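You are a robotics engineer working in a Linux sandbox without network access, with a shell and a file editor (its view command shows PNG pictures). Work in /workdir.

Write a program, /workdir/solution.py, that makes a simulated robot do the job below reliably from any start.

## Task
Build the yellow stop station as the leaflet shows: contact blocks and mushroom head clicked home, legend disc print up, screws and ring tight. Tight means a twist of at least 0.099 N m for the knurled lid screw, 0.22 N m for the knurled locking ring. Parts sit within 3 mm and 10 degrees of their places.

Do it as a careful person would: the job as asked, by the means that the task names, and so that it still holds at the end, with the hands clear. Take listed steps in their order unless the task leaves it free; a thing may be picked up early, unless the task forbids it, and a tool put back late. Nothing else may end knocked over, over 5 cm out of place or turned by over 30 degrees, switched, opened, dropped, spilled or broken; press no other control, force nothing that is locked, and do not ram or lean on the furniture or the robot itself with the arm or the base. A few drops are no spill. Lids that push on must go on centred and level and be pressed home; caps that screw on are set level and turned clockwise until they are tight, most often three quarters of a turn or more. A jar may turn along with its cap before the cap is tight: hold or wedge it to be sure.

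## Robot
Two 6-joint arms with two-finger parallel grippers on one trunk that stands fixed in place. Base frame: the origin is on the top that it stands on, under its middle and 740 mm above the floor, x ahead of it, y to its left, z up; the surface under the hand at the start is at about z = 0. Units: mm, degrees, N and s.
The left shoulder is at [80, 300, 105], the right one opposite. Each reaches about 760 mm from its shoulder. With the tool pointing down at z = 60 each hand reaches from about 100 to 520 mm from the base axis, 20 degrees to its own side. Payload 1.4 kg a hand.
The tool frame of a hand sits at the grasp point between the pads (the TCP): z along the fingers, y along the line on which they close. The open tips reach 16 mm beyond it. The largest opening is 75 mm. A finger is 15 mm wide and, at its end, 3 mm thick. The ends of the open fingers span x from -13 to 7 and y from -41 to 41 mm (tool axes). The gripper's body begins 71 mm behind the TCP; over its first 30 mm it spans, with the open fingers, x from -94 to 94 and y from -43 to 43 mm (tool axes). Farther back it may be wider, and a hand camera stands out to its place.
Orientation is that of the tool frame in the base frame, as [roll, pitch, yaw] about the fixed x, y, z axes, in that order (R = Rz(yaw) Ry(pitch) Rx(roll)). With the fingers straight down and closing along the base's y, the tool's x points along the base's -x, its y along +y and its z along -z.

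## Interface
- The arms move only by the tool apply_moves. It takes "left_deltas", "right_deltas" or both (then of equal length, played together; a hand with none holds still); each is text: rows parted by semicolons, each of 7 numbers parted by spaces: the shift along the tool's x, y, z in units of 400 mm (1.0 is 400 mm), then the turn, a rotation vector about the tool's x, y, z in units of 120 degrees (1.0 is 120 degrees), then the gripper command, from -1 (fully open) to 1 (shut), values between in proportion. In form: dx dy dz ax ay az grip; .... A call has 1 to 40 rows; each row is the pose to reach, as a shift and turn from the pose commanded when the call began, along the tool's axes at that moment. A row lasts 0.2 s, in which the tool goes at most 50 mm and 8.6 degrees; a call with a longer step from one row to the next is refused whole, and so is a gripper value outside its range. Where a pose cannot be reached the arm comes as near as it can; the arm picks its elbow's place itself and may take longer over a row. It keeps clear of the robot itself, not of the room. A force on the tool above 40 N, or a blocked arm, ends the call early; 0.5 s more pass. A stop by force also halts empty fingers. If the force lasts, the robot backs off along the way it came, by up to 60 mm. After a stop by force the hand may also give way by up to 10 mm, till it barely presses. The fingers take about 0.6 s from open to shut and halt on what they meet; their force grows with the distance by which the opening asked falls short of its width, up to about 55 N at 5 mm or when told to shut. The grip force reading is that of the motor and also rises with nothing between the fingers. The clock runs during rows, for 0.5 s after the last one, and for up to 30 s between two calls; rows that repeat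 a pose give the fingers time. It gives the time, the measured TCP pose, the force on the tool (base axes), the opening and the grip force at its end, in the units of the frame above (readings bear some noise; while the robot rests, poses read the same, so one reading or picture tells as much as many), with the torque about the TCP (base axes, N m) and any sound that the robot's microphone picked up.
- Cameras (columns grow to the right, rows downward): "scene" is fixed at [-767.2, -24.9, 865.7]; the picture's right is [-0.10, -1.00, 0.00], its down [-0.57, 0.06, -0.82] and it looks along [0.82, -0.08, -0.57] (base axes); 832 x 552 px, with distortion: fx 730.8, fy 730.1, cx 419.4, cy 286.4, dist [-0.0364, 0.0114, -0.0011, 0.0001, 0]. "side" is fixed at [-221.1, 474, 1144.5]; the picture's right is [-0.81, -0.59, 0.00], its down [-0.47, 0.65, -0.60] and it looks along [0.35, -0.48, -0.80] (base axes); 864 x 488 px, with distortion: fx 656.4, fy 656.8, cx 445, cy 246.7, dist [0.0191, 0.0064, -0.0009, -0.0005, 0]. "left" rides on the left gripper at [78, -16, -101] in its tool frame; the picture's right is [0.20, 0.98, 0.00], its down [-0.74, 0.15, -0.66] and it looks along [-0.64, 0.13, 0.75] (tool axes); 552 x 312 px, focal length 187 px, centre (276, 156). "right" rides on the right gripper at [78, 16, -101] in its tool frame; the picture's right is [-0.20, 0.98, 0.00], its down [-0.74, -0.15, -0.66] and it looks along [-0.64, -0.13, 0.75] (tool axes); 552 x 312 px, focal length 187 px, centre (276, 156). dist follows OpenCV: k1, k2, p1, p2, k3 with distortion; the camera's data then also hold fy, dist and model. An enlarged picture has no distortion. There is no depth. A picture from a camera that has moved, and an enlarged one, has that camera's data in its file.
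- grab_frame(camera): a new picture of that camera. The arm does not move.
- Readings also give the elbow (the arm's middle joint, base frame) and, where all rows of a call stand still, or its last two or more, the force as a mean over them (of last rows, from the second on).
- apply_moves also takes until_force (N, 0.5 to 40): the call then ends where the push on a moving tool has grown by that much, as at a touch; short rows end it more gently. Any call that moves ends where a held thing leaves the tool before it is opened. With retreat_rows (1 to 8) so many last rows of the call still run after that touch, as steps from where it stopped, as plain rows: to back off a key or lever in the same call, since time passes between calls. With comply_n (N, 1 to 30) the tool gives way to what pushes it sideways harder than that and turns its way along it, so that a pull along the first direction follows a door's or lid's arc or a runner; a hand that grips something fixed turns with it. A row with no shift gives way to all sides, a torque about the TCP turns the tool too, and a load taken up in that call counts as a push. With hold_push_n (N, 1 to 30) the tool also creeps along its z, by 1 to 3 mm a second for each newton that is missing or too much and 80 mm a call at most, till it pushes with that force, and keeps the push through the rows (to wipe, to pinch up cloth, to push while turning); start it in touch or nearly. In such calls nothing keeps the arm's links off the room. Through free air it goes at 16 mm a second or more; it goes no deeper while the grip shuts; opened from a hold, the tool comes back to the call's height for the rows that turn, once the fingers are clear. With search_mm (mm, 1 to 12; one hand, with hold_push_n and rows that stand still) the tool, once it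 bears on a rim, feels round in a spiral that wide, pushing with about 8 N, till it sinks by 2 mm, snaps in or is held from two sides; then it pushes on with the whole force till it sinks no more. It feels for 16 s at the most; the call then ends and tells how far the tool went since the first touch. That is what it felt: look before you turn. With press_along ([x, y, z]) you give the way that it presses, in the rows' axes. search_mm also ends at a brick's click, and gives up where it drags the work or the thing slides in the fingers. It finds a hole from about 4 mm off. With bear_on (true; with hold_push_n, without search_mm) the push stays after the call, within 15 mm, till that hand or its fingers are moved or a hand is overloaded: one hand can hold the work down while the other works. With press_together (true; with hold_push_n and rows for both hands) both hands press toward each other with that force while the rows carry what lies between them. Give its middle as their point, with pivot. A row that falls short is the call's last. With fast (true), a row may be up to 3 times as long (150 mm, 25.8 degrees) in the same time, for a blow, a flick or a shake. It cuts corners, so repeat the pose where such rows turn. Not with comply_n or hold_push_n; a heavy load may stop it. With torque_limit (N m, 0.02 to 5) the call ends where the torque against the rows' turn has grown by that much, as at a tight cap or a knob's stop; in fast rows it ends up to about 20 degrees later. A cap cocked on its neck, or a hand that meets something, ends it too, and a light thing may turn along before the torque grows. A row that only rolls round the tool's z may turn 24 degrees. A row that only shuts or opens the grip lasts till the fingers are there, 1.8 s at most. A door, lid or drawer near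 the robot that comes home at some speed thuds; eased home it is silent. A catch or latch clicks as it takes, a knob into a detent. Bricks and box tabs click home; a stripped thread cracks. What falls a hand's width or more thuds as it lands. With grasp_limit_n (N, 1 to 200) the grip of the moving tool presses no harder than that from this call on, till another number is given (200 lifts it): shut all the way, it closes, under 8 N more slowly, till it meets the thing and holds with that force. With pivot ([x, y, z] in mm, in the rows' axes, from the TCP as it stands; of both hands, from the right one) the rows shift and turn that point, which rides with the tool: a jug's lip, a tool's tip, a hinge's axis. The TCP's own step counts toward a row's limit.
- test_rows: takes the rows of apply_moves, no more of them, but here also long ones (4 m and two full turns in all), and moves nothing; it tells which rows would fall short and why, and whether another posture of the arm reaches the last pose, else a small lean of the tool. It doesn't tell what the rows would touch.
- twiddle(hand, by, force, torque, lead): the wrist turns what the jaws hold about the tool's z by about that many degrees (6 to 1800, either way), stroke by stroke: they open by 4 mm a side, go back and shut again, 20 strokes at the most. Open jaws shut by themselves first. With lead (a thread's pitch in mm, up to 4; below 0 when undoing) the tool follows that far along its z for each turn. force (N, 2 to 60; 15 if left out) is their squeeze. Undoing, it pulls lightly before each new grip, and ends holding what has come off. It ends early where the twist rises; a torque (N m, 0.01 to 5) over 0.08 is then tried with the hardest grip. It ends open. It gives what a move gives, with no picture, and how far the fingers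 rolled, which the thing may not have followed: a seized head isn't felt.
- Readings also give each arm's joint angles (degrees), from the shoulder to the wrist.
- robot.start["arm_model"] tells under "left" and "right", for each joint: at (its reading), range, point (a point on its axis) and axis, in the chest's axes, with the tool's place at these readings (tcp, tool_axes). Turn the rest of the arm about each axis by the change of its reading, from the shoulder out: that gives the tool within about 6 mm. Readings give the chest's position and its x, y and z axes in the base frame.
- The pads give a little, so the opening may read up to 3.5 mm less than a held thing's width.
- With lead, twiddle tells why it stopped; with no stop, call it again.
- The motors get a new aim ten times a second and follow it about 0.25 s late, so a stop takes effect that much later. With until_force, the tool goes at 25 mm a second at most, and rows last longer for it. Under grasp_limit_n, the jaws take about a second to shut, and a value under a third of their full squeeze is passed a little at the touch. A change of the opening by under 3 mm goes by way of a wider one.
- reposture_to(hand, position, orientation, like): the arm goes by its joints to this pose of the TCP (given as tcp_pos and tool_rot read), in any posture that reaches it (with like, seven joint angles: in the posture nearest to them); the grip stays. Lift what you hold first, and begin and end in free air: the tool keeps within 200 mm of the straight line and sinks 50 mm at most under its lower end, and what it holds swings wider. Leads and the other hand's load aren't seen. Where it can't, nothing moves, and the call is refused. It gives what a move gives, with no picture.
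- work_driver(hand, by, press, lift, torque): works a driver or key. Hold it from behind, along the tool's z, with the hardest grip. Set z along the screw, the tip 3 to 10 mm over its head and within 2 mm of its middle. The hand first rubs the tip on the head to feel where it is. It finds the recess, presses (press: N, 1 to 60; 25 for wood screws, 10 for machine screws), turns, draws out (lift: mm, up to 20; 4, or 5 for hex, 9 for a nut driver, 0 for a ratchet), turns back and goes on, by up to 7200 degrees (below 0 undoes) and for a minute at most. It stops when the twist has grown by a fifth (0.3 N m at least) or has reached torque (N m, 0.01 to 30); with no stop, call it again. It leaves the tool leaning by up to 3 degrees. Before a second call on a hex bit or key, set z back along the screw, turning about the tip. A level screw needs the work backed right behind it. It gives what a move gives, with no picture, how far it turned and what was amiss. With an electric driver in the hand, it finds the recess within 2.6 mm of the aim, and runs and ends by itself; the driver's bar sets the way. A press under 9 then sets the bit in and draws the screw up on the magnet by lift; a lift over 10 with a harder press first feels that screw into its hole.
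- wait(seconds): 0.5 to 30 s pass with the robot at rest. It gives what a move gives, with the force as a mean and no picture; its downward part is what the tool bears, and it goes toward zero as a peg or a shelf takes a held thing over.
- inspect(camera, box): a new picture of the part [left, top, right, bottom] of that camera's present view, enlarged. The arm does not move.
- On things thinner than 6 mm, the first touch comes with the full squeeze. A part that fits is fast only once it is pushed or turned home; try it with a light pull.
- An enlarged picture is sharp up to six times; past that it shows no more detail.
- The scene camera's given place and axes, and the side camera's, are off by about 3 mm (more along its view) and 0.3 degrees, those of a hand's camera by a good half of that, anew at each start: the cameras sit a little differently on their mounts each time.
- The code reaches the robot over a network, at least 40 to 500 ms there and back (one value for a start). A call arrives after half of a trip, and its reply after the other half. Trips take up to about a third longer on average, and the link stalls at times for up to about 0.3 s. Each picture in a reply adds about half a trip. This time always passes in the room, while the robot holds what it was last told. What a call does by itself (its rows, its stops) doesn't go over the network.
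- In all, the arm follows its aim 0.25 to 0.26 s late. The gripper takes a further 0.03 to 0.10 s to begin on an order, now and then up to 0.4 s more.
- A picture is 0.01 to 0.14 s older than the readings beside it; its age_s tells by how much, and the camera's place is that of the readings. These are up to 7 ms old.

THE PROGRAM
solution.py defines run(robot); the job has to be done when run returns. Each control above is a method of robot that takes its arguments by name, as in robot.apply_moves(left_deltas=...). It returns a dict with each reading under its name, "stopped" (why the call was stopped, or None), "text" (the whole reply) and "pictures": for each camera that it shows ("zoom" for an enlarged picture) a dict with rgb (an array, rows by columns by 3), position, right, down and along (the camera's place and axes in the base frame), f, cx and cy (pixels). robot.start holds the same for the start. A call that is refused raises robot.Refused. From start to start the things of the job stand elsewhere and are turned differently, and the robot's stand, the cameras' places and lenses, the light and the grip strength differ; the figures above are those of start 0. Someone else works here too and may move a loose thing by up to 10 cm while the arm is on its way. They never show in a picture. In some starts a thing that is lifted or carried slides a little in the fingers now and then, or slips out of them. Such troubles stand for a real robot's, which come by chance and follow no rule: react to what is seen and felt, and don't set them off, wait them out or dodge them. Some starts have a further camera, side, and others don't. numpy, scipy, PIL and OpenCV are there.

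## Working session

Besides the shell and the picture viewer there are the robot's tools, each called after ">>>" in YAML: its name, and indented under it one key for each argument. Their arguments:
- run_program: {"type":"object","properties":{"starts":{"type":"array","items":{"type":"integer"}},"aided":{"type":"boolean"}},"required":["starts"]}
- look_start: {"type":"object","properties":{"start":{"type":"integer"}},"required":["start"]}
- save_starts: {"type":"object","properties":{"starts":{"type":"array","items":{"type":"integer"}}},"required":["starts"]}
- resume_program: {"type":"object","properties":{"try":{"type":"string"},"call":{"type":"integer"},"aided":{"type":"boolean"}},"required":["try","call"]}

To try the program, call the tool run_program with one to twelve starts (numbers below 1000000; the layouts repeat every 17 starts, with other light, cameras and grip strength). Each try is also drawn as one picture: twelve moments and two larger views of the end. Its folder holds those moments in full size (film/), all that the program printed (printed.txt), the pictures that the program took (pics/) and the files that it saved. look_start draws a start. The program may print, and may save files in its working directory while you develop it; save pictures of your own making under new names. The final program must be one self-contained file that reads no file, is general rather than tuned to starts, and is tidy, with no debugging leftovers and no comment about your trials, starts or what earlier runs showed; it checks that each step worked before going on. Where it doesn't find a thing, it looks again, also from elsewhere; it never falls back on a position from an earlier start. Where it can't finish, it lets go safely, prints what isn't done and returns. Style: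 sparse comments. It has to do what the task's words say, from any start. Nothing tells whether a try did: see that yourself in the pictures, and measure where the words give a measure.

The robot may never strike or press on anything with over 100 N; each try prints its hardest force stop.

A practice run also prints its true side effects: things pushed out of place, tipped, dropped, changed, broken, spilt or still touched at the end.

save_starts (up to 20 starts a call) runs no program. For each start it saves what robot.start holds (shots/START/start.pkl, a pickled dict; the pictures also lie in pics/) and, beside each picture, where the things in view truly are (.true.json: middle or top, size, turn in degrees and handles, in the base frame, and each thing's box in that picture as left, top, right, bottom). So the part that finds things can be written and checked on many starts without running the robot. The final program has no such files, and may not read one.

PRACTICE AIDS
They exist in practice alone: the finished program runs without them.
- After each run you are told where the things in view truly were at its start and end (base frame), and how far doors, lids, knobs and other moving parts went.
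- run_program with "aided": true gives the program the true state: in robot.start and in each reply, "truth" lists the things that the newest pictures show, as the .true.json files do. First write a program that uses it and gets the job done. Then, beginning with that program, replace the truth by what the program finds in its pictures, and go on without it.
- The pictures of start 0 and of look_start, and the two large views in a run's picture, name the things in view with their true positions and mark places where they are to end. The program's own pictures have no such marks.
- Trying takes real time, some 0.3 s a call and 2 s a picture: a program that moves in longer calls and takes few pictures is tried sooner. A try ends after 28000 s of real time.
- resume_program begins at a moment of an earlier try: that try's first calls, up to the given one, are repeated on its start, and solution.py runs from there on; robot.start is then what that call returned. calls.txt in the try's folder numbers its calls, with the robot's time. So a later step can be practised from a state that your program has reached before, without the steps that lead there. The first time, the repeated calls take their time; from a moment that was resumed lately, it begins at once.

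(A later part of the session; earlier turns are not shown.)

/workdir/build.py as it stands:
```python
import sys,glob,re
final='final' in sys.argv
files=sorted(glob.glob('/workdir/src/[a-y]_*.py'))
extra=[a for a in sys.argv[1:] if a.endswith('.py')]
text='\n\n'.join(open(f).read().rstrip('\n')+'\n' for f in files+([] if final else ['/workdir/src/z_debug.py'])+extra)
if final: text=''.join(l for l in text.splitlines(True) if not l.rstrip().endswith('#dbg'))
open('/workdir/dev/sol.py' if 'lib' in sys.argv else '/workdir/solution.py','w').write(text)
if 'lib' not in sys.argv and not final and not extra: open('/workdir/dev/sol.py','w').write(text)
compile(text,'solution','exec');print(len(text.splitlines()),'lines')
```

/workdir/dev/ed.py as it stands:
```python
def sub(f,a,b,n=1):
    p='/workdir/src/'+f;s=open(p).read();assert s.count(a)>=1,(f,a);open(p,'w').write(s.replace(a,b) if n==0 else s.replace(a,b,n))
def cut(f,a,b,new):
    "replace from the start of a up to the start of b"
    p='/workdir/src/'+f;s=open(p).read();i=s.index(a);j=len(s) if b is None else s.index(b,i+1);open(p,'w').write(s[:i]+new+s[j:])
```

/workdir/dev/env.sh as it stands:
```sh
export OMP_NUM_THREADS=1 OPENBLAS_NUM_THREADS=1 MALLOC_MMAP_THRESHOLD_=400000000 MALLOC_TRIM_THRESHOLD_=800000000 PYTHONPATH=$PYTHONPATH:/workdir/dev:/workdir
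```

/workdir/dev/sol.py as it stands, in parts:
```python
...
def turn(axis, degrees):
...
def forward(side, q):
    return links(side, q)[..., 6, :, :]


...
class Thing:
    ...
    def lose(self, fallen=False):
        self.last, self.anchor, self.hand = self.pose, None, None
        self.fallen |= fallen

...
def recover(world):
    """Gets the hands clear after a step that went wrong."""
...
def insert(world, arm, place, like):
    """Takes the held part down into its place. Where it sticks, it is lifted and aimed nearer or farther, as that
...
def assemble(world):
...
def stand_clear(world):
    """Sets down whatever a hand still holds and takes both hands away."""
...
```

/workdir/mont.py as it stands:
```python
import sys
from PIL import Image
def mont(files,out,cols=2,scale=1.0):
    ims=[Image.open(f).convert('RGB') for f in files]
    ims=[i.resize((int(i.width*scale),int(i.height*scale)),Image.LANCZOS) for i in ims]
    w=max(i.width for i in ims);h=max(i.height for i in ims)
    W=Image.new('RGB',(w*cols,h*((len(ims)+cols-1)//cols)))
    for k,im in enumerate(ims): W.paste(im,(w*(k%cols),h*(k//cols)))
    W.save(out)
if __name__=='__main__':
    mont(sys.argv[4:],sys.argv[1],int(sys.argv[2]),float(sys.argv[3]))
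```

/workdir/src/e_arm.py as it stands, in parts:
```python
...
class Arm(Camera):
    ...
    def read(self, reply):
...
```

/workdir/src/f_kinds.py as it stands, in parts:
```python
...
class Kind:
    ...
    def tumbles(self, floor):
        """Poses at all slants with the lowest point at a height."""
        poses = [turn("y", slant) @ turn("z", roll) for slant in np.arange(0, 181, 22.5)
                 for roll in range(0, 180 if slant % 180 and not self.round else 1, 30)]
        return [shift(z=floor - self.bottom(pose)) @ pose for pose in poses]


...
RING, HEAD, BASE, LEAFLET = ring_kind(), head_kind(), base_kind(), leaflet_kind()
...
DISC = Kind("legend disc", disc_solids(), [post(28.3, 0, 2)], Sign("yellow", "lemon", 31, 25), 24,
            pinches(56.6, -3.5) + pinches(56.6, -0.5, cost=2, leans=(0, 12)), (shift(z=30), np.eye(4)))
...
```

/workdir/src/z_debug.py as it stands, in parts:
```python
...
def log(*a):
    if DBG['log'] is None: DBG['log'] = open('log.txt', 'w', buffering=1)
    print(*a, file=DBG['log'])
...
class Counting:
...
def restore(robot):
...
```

```bash
cd /workdir && cat src/c_vision.py
```

```text
# ---------------------------------------------------------------------------------------------- outline fitting


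def features(rgb):
    """Log brightness and two colour opponents, which shadows leave nearly unchanged."""
    r, g, b = np.moveaxis(np.asarray(rgb, np.float32), -1, 0)
    total = r + g + b + 60
    return np.stack([np.log(0.3 * r + 0.59 * g + 0.11 * b + 15), 4 * (r - g) / total, 2 * (r + g - 2 * b) / total], -1)


def expected_contrasts():
    f = features(list(COLOURS.values()))
    steps = f[:, None] - f[None]
    steps[..., 0] = np.sign(steps[..., 0]) * np.maximum(abs(steps[..., 0]) - 0.3, 0)
    return steps


CONTRAST = expected_contrasts()


def picture_pose(picture):
    axes = Rotation.from_matrix(np.c_[picture["right"], picture["down"], picture["along"]]).as_matrix()
    return frame(axes, picture["position"])


class View:
    def __init__(self, picture):
        self.rgb, self.focal = picture["rgb"], picture["f"]
        self.centre, self.size = np.array([picture["cx"], picture["cy"]]) - 0.5, np.array(self.rgb.shape[1::-1])
        self.colours = cv2.GaussianBlur(np.float32(self.rgb), (0, 0), 0.7)
        self.features = features(self.colours)

    def project(self, points):
        return points[..., :2] / np.maximum(points[..., 2:], 1) * self.focal + self.centre

    def rays(self, pixels):
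        return np.c_[(np.asarray(pixels) - self.centre) / self.focal, np.ones(len(pixels))]

    def sample(self, pixels):
        u, v = np.moveaxis(pixels.astype(np.float32), -1, 0)
        return cv2.remap(self.colours, u, v, cv2.INTER_LINEAR, borderMode=cv2.BORDER_REPLICATE)

    def sample_at(self, points, image, outside):
        """An image's values where a table of points appears."""
        u, v = np.moveaxis(np.clip(self.project(points), -9, 9999).astype(np.float32), -1, 0)
        return cv2.remap(image, u, v, cv2.INTER_LINEAR, borderValue=(outside,) * 4)


class Outline:
    """Points on the edges of a model that a view should show, each with the contrast to expect there."""

    def __init__(self, view, model, pose, others, spacing):
        self.view, edges, owner = view, model.edges, model.owner
        facing = model.normals @ inv(pose)[:3, 3] > model.offsets
        a, b = facing[edges[:, 2]], facing[edges[:, 3]]
        sharp = (model.normals[edges[:, 2]] * model.normals[edges[:, 3]]).sum(1) < 0.6
        corners = move(pose, model.points)
        e = np.flatnonzero(((a != b) | (a & b & sharp & (model.crease[owner] > 0))) & (model.weight[owner] > 0)
                           & (corners[edges[:, :2], 2].min(1) > 20))
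        along = view.project(corners[edges[e, 1]]) - view.project(corners[edges[e, 0]])
        length = np.minimum(norm(along, axis=1), 2000) + 1e-9
        marks = np.arange(spacing / 2, length.sum(), spacing)
        k = np.searchsorted(np.cumsum(length), marks)
        rest, e = ((np.cumsum(length)[k] - marks) / length[k])[:, None], e[k]
        points, solid = model.points[edges[e, 0]] * rest + model.points[edges[e, 1]] * (1 - rest), owner[e]
        pixels, normals = view.project(move(pose, points)), along[k, ::-1] * [1, -1] / norm(along[k], axis=1)[:, None]
        normals *= np.sign(((pixels - view.project(move(pose, model.centres))[solid]) * normals).sum(1))[:, None]

        rays = view.rays(np.r_[pixels - 1.2 * normals, pixels + 1.2 * normals])
        depth, hit, face = model.cast(pose, rays)
        material = np.where(hit < 0, MATERIAL["table"], model.material[hit])
        for other, other_pose in others:
            other_depth, other_hit, _ = other.cast(other_pose, rays)
            nearer = other_depth < depth
            depth[nearer], hit[nearer], material[nearer] = other_depth[nearer], -1, other.material[other_hit[nearer]]
        (inner, outer), depth, face = material.reshape(2, -1), np.minimum(depth, 1e6).reshape(2, -1), np.split(face, 2)
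        shown = (hit[:len(e)] == solid) & (depth[1] > move(pose, points)[:, 2] - 2.5)
        shown &= ((pixels > 3) & (pixels < view.size - 4)).all(1)
        folded = ((face[0] * face[1]).sum(1) < 0.6) | (abs(depth[0] - depth[1]) > 2.5)
        free = (inner == outer) | (inner == MATERIAL["unknown"]) | (outer == MATERIAL["unknown"])
        contrast = CONTRAST[outer, inner]
        size = norm(contrast, axis=1)
        weight = model.weight[solid] * np.where(inner == outer, model.crease[solid] * folded,
                                                np.where(free, 0.6, np.minimum(size / 0.4, 1)))
        k = shown & (weight > 0.05)
        self.points, self.normals, self.weight, self.free = points[k], normals[k], weight[k], free[k]
        self.contrast = contrast[k] / (size[k, None] + 1e-9)
        self.level = np.where(self.free, 0.03, np.clip(0.05 * size[k], 0.022, 0.07))

    def pixels(self, pose):
        return self.view.project(move(pose, self.points))

    def response(self, gradient):
        signed = np.maximum((gradient * self.contrast[:, None]).sum(2), 0)
        return np.where(self.free[:, None], norm(gradient, axis=2), signed) / self.level[:, None]

    def best_slide(self, pose, reach):
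        """The pose slid across the picture, by up to reach pixels, to where the edges match best."""
        step = max(2.0, reach / 18)
        grid = np.arange(-np.ceil(reach / step), np.ceil(reach / step) + 1) * step
        slides = np.stack(np.meshgrid(grid, grid), -1).reshape(-1, 2)
        at, out = self.pixels(pose)[:, None] + slides, 0.75 * step * self.normals[:, None]
        r = self.response((features(self.view.sample(at + out)) - features(self.view.sample(at - out))) / 3)
        score = self.weight @ (r * r / (1 + r * r)) * (1 - 0.15 * (slides**2).sum(1) / reach**2)
        return shift(*slides[score.argmax()] * move(pose, self.points)[:, 2].mean() / self.view.focal) @ pose

    def find_edges(self, pose, reach):
        """Edges lie where the plain colours change fastest; the features tell how well they suit the model."""
        pixels, steps = self.pixels(pose), np.arange(-reach - 1.0, reach + 2)
        profile = self.view.sample(pixels[:, None] + steps[:, None] * self.normals[:, None])
        slope, looks = norm(profile[:, 2:] - profile[:, :-2], axis=2), features(profile)
        r = self.response((looks[:, 3:-1] - looks[:, 1:-3]) / 2)
        a, b, c = slope[:, :-2], slope[:, 1:-1], slope[:, 2:]
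        peaks = np.where((b > a) & (b >= c) & (r > 0.4), r, 0)
        k = np.argsort(-peaks, 1)[:, :4]
        a, b, c, height = (np.take_along_axis(x, k, 1) for x in (a, b, c, peaks))
        fine = np.clip((a - c) / (2 * np.minimum(a - 2 * b + c, -1e-6)), -0.5, 0.5)
        self.found = (pixels * self.normals).sum(1)[:, None] + steps[2:-2][k] + fine
        self.strength = height**2 / (1 + height**2) * np.sqrt(height / (height[:, :1] + 1e-9))

    def misses(self, pose):
        return self.found - (self.pixels(pose) * self.normals).sum(1)[:, None]

    def pull(self, pose, sigma):
        """Information matrix and vector of the found edges, for a twist of the model in its own axes."""
        miss, X = self.misses(pose), move(pose, self.points)
        share = self.strength * np.exp(-0.5 * (miss / sigma)**2)
        total = share.sum(1)
        weight = self.weight * total / (total + 0.15) / (4 * sigma**2)
        slide = np.c_[self.normals, -(self.normals * X[:, :2]).sum(1) / X[:, 2]] * (self.view.focal / X[:, 2:])
        J = np.c_[slide @ pose[:3, :3], np.radians(np.cross(self.points, slide @ pose[:3, :3]))]
        return J.T @ (J * weight[:, None]), J.T @ (weight * (share * miss).sum(1) / (total + 1e-12))

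    def support(self, pose):
        matched = (self.strength * np.exp(-0.5 * (self.misses(pose) / 1.5)**4)).max(1)
        return float(matched @ self.weight / self.weight.sum())


class Fit:
    """A model's pose in a view, from a guess and its covariance. support is the share of its outline found.
    blur is how many mm larger or smaller than its model the thing may look."""

    def __init__(self, view, model, guess, covariance, others=(), start=None, blur=0.2):
        self.guess, self.pose = guess, guess if start is None else start
        self.support = self.length = self.surprise = 0.0
        self.covariance, precision = covariance, inv(covariance)
        middle = guess @ shift(*model.middle)
        ray, scale = middle[:3, 3] @ guess[:3, :3], view.focal / max(middle[2, 3], 20)
        bias = np.diag(np.square([0.1, 0.1, 0.1, 0.3, 0.3, 0.3]))
        bias[:3, :3] += np.outer(ray, ray) * (blur / min(model.size, 50))**2
        across = np.eye(2, 3) @ (np.eye(3) - np.outer(middle[:3, 3], [0, 0, 1]) / middle[2, 3]) @ guess[:3, :3]
        across = across @ adjoint(shift(*-model.middle))[:3]
        reach = 3 * scale * np.sqrt(np.linalg.eigvalsh(across @ covariance @ across.T)[-1])
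        for sigma in ([None] if reach > 5 and start is None else []) + [4, 2.5, 1.5, 0.8]:
            self.outline = Outline(view, model, self.pose, others, 4.0 if sigma else 6.0)
            if len(self.outline.points) < 8:
                return
            if sigma is None:
                self.pose = self.outline.best_slide(self.pose, reach)
                continue
            self.outline.find_edges(self.pose, int(2.5 * sigma + 2))
            for _ in range(4):
                H, g = self.outline.pull(self.pose, sigma)
                temper = inv(np.eye(6) + H @ bias)
                self.covariance = inv(temper @ H + precision)
                back = untwist(inv(self.pose) @ guess)
                self.pose = self.pose @ twist(self.covariance @ (temper @ g + precision @ back))
        self.support, self.length = self.outline.support(self.pose), 4 * self.outline.weight.sum() / scale
        error = untwist(inv(guess) @ self.pose)
        self.surprise = np.sqrt(error @ precision @ error)
```

```bash
cd /workdir && grep -n "legend disc" runs/042_start2009/log.txt | tail -22 | cut -c1-230; grep CHECKPOINT runs/042_start2009/log.txt | tail -2; tail -30 runs/042_start2009/calls.txt | cut -c1-120; ls runs/042_start2009
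```

```text
7:    rec scene legend disc [ 561. -225.   31.] merit 0.77 [ 578.48 -220.56   29.99] up [-0.  0.  1.] 
8:  fit003 scene legend disc ok s=0.67 z=0.3 len=138 [ 0.78 -0.01 -0.47  0.01  0.04 -0.  ]  
316:  plan legend disc [ 577.28 -223.76   30.  ] right total 4.6 direct lean 22 w 56.6 0 None tilt 0.00 up [-0.  0.  1.] 
317:    rec right legend disc [ 577.28 -223.76   30.95] merit 0.95 [ 577.09 -223.87   29.62] up [-0.  0.  1.] 
318:  fit163 right legend disc ok s=0.92 z=0.8 len=171 [-0.24 -0.11 -0.35  0.01  0.15 -0.01]  
319:  fit164 right legend disc ok s=0.82 z=0.7 len=161 [ 0.    0.64  0.04 -0.02  0.09  0.06]  
325:TROUBLE the legend disc slipped out of the fingers t=845
326:    rec right legend disc [ 600. -219.   31.] merit 0.67 [ 610.97 -202.77   15.82] up [ 0.39 -0.34 -0.86] ASKEW
327:    rec side legend disc [ 594. -207.   31.] merit 0.73 [ 596.73 -191.7    27.74] up [-0.51  0.08 -0.86] ASKEW
328:  fit165 side legend disc ok s=0.93 z=0.6 len=87 [  0.92 -16.7    6.14   0.23   0.28   0.  ]  
329:TROUBLE no grasp brings the legend disc to its place t=849
330:TROUBLE no grasp brings the legend disc to its place t=849
331:TROUBLE no grasp brings the legend disc to its place t=849
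332:TROUBLE no grasp brings the legend disc to its place t=849
333:TROUBLE no grasp brings the legend disc to its place t=849
334:TROUBLE no grasp brings the legend disc to its place t=849
335:TROUBLE no grasp brings the legend disc to its place t=849
336:TROUBLE no grasp brings the legend disc to its place t=849
CHECKPOINT 300 DONE screw t=561
CHECKPOINT 411 DONE screw t=816
428 849.0 s apply_moves
429 849.4 s inspect
430 850.0 s inspect
431 852.4 s inspect
432 853.1 s inspect
433 853.6 s inspect
434 856.5 s inspect
435 857.4 s inspect
436 858.0 s inspect
437 859.0 s inspect
438 859.7 s inspect
439 860.4 s inspect
440 861.3 s inspect
441 862.0 s inspect
442 862.6 s inspect
443 863.6 s inspect
444 864.2 s inspect
445 864.9 s inspect
446 865.9 s inspect
447 866.6 s inspect
448 867.3 s inspect
449 868.4 s inspect
450 869.1 s inspect
451 869.7 s inspect
452 870.6 s inspect
453 871.3 s inspect
454 871.9 s inspect
455 872.6 s inspect
456 876.5 s apply_moves
457 879.3 s apply_moves
calls.txt
ck_109.pkl
ck_135.pkl
ck_160.pkl
ck_190.pkl
ck_217.pkl
ck_300.pkl
ck_411.pkl
ck_54.pkl
ck_84.pkl
film
film.png
fits
log.txt
pics
printed.txt
solution.py
```

```bash
cd /workdir && sed -n 314,328p runs/042_start2009/log.txt | cut -c1-230; . dev/env.sh; ls runs/042_start2009/pics | tail -40 | head -12; python3 mont.py /tmp/m.png 3 1 runs/042_start2009/fits/164.jpg runs/042_start2009/fits/165.jpg $(ls runs/042_start2009/pics/*.png | tail -30 | head -4)
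```

```text
  height screw 0.53 [ 0.15 -0.08  0.38  0.07 -0.13 -0.02]
CHECKPOINT 411 DONE screw t=816
  plan legend disc [ 577.28 -223.76   30.  ] right total 4.6 direct lean 22 w 56.6 0 None tilt 0.00 up [-0.  0.  1.] 
    rec right legend disc [ 577.28 -223.76   30.95] merit 0.95 [ 577.09 -223.87   29.62] up [-0.  0.  1.] 
  fit163 right legend disc ok s=0.92 z=0.8 len=171 [-0.24 -0.11 -0.35  0.01  0.15 -0.01]  
  fit164 right legend disc ok s=0.82 z=0.7 len=161 [ 0.    0.64  0.04 -0.02  0.09  0.06]  
  at grasp [-0.95 -0.59 -4.71]
  at grasp [-0.36  0.41 -3.4 ]
  at grasp [-1.18  0.84 -1.39]
  shut 55.0 56.6 50.2
  STOP right 844.7 stopped in row 6 (right hand): the held thing left the tool; the commanded pose is now the measured one [] [1.0, 0.1, 1.5]
TROUBLE the legend disc slipped out of the fingers t=845
    rec right legend disc [ 600. -219.   31.] merit 0.67 [ 610.97 -202.77   15.82] up [ 0.39 -0.34 -0.86] ASKEW
    rec side legend disc [ 594. -207.   31.] merit 0.73 [ 596.73 -191.7    27.74] up [-0.51  0.08 -0.86] ASKEW
  fit165 side legend disc ok s=0.93 z=0.6 len=87 [  0.92 -16.7    6.14   0.23   0.28   0.  ]  
489_zoom.json
489_zoom.png
490_zoom.json
490_zoom.png
491_zoom.json
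491_zoom.png
492_zoom.json
492_zoom.png
493_zoom.json
493_zoom.png
494_zoom.json
494_zoom.png
```

View /tmp/m.png

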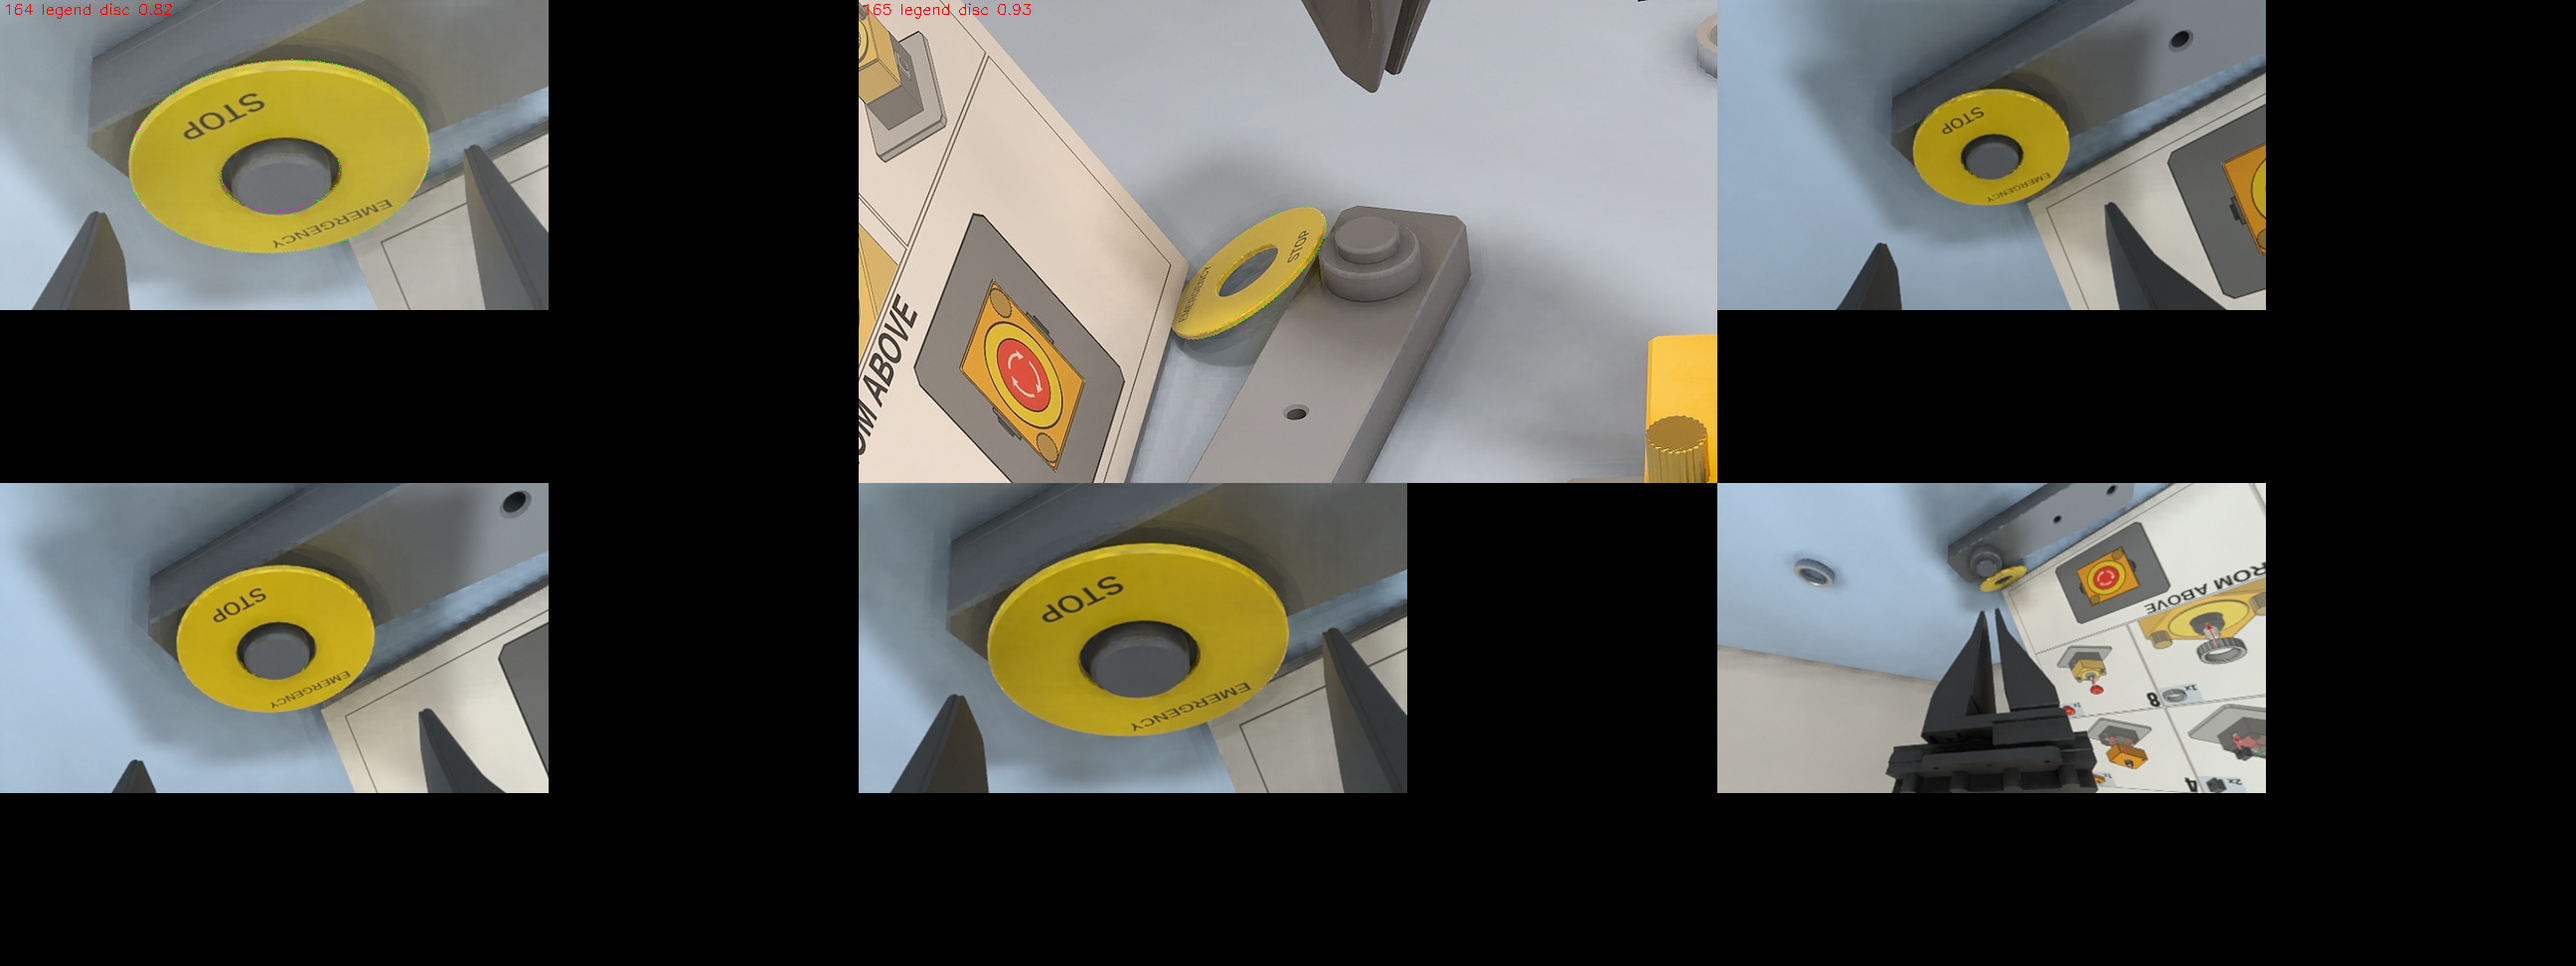

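```bash
cd /workdir && . dev/env.sh && cp -r src old/src_ctx8 && python3 - <<'E'
import sys; sys.path.insert(0,'dev')
from ed import *
sub('f_kinds.py','''        poses = [turn("y", slant) @ turn("z", roll) for slant in np.arange(0, 181, 22.5)
''','''        poses = [turn("y", slant) @ turn("z", roll) for slant in np.arange(0, 91 if self in (DISC, RING) else 181, 22.5)
''')
E
sed -n 420,429p runs/042_start2009/calls.txt
cat > dev/x29.py <<'E'
def run(robot):
    robot = Counting(robot); world = restore(robot)[0]
    for a in world.arms:
        a.read(robot.start); a.command = forward(a.name, a.joints)
    world.arms[0].grip = 1.0
    disc = next(t for t in world.things if t.kind is DISC); disc.lose(fallen=True)
    try:
        recover(world); assemble(world)
    except Trouble as trouble: print("Not done", trouble, len(world.filled))
    except Exception:
        import traceback; log('CRASH', traceback.format_exc()); print('CRASH')
    stand_clear(world)
E
echo /workdir/runs/042_start2009/ck_411.pkl > dev/resume.txt; python3 build.py dev/x29.py
```

```text
420 831.5 s inspect
421 834.2 s apply_moves
422 836.5 s apply_moves
423 838.7 s apply_moves
424 840.9 s apply_moves
425 842.7 s apply_moves
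426 844.7 s apply_moves
427 846.2 s apply_moves
428 849.0 s apply_moves
429 849.4 s inspect
2252 lines
```

>>> resume_program:
  try: "runs/042_start2009"
  call: 427

```text
start 2009: the program ran to its end; ended at 1206 s after 180 calls; force stops 0; side effects: none; picture: runs/045_start2009/film.png
truly, at the start (base frame, mm): stop station base middle [380.0, -214.0, 24.0], turned 47.0 degrees; cable grommet middle [440.0, -133.0, 10.0], turned -3.0 degrees; cable grommet middle [239.0, -36.0, 10.0], turned 127.0 degrees; stop station lid middle [459.0, -444.0, 30.0], turned 30.0 degrees; legend disc middle [576.0, -224.0, 31.0], turned -57.0 degrees; contact block middle [323.0, 17.0, 22.0], turned -90.0 degrees; contact block middle [230.0, -163.0, 22.0], turned 19.0 degrees; contact block middle [291.0, -38.0, 22.0], turned 157.0 degrees; knurled lid screw middle [443.0, -54.0, 8.0], turned 10.0 degrees; knurled lid screw middle [303.0, -128.0, 8.0], turned -99.0 degrees; knurled locking ring middle [608.0, -407.0, 5.0], turned 108.0 degrees; mushroom head middle [70.0, -77.0, 11.0], turned -7.0 degrees; screw holder middle [551.0, -186.0, 18.0], turned -57.0 degrees; stop station leaflet middle [563.0, 18.0, 133.0], turned -46.0 degrees
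truly, at the end (base frame, mm): stop station base middle [380.0, -213.0, 24.0], turned 47.0 degrees; cable grommet middle [404.0, -187.0, 32.0], turned 48.0 degrees; cable grommet middle [356.0, -239.0, 32.0], turned 47.0 degrees; stop station lid middle [380.0, -213.0, 73.0], turned 47.0 degrees; legend disc middle [379.0, -213.0, 78.0], turned -46.0 degrees; contact block middle [391.0, -201.0, 35.0], turned -133.0 degrees; contact block middle [380.0, -213.0, 35.0], turned 46.0 degrees; contact block middle [368.0, -226.0, 35.0], turned -133.0 degrees; knurled lid screw middle [380.0, -252.0, 67.0], turned 79.0 degrees; knurled lid screw middle [379.0, -174.0, 67.0], turned 80.0 degrees; knurled locking ring middle [380.0, -213.0, 84.0], turned 116.0 degrees; mushroom head middle [380.0, -213.0, 104.0], turned -35.0 degrees; screw holder middle [551.0, -186.0, 18.0], turned -57.0 degrees; stop station leaflet middle [563.0, 18.0, 133.0], turned -46.0 degrees
```

```bash
cd /workdir && cat runs/045_start2009/printed.txt; grep -v "^    rec" runs/045_start2009/log.txt | head -30 | cut -c1-200
```

```text
  fit001 right legend disc ok s=0.95 z=0.0 len=171 [ 0.06 -0.06 -0.22 -0.11  0.06 -0.  ]  
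  plan legend disc [ 535.55 -241.8    10.19] right total 4.4 direct lean 33 w 56.6 0 None tilt -0.01 up [0.32 0.17 0.93] askew
  fit002 right legend disc ok s=0.91 z=1.1 len=175 [-0.37  0.73  0.03 -0.52  1.02  0.03]  
  fit003 right legend disc ok s=0.78 z=2.0 len=167 [ 0.42  1.59  0.49  0.14 -0.05  0.12]  
  fit004 right legend disc ok s=0.70 z=2.8 len=165 [-0.3  -0.56 -0.57  0.01  0.04 -0.03]  
  fit005 right legend disc ok s=0.75 z=1.4 len=165 [-0.21 -0.31 -0.11 -0.03  0.07 -0.02]  
  at grasp [-0.47 -0.39  2.29]
  at grasp [ 0.04 -0.43  2.5 ]
  at grasp [-0.07 -0.24  1.78]
  shut 55.3 56.6 51.2
  fit006 right legend disc(held) ok s=0.89 z=1.0 len=156 [-0.31 -0.16 -0.42  0.66 -0.74 -0.  ]  
  target 0 3.7
  fit007 right base ok s=0.81 z=0.9 len=303 [0.06 0.73 0.15 0.01 0.12 0.02]  
  fit008 right legend disc(held) ok s=0.93 z=0.5 len=158 [-0.04  0.01 -0.02  0.   -0.04 -0.  ]  
  fit009 right base ok s=0.81 z=0.4 len=317 [-0.    0.06  0.04  0.01  0.07 -0.01]  
  fit010 right legend disc(held) ok s=0.92 z=0.3 len=162 [-0.02 -0.   -0.01 -0.01 -0.05  0.  ]  
  fit011 right base ok s=0.81 z=1.2 len=301 [0.38 0.95 0.03 0.06 0.06 0.18]  
  fit012 right legend disc(held) ok s=0.88 z=0.3 len=156 [ 0.01 -0.    0.01 -0.05 -0.01 -0.  ]  
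  miss [-0.62  0.33 17.34 -0.14 -0.05 -0.01]
  fit013 right base ok s=0.81 z=0.6 len=292 [-0.18 -0.27 -0.01  0.01  0.07 -0.03]  
  fit014 right legend disc(held) ok s=0.89 z=0.2 len=157 [ 0.01  0.01  0.01 -0.03  0.01  0.  ]  
  miss [ 0.27  0.35 18.44 -0.07  0.01  0.01]
  fit015 right base ok s=0.78 z=0.3 len=362 [-0.05 -0.01  0.04  0.01  0.05 -0.01]  
  fit016 right legend disc(held) ok s=0.87 z=0.4 len=153 [ 0.01  0.01  0.02 -0.    0.02  0.  ]  
  lowered 7.5 [ 0.3   0.09  7.33 -0.06 -0.1   0.12] False
  fit017 right base ok s=0.80 z=0.6 len=487 [-0.3  -0.05  0.16  0.02  0.09 -0.04]  
    best_of legend disc [0.94 0.92 0.89 0.85 0.49 0.18 0.1 ]
  fit018 right legend disc ok s=0.94 z=1.0 len=179 [ 0.27  0.28  0.69 -0.44  0.43  0.05]  
  height legend disc 0.94 [ 0.38  0.1   0.69 -0.17  0.59  0.05]
CHECKPOINT 447 DONE legend disc t=899
```

```bash
cd /workdir && . dev/env.sh && python3 build.py
```

```text
2238 lines
```

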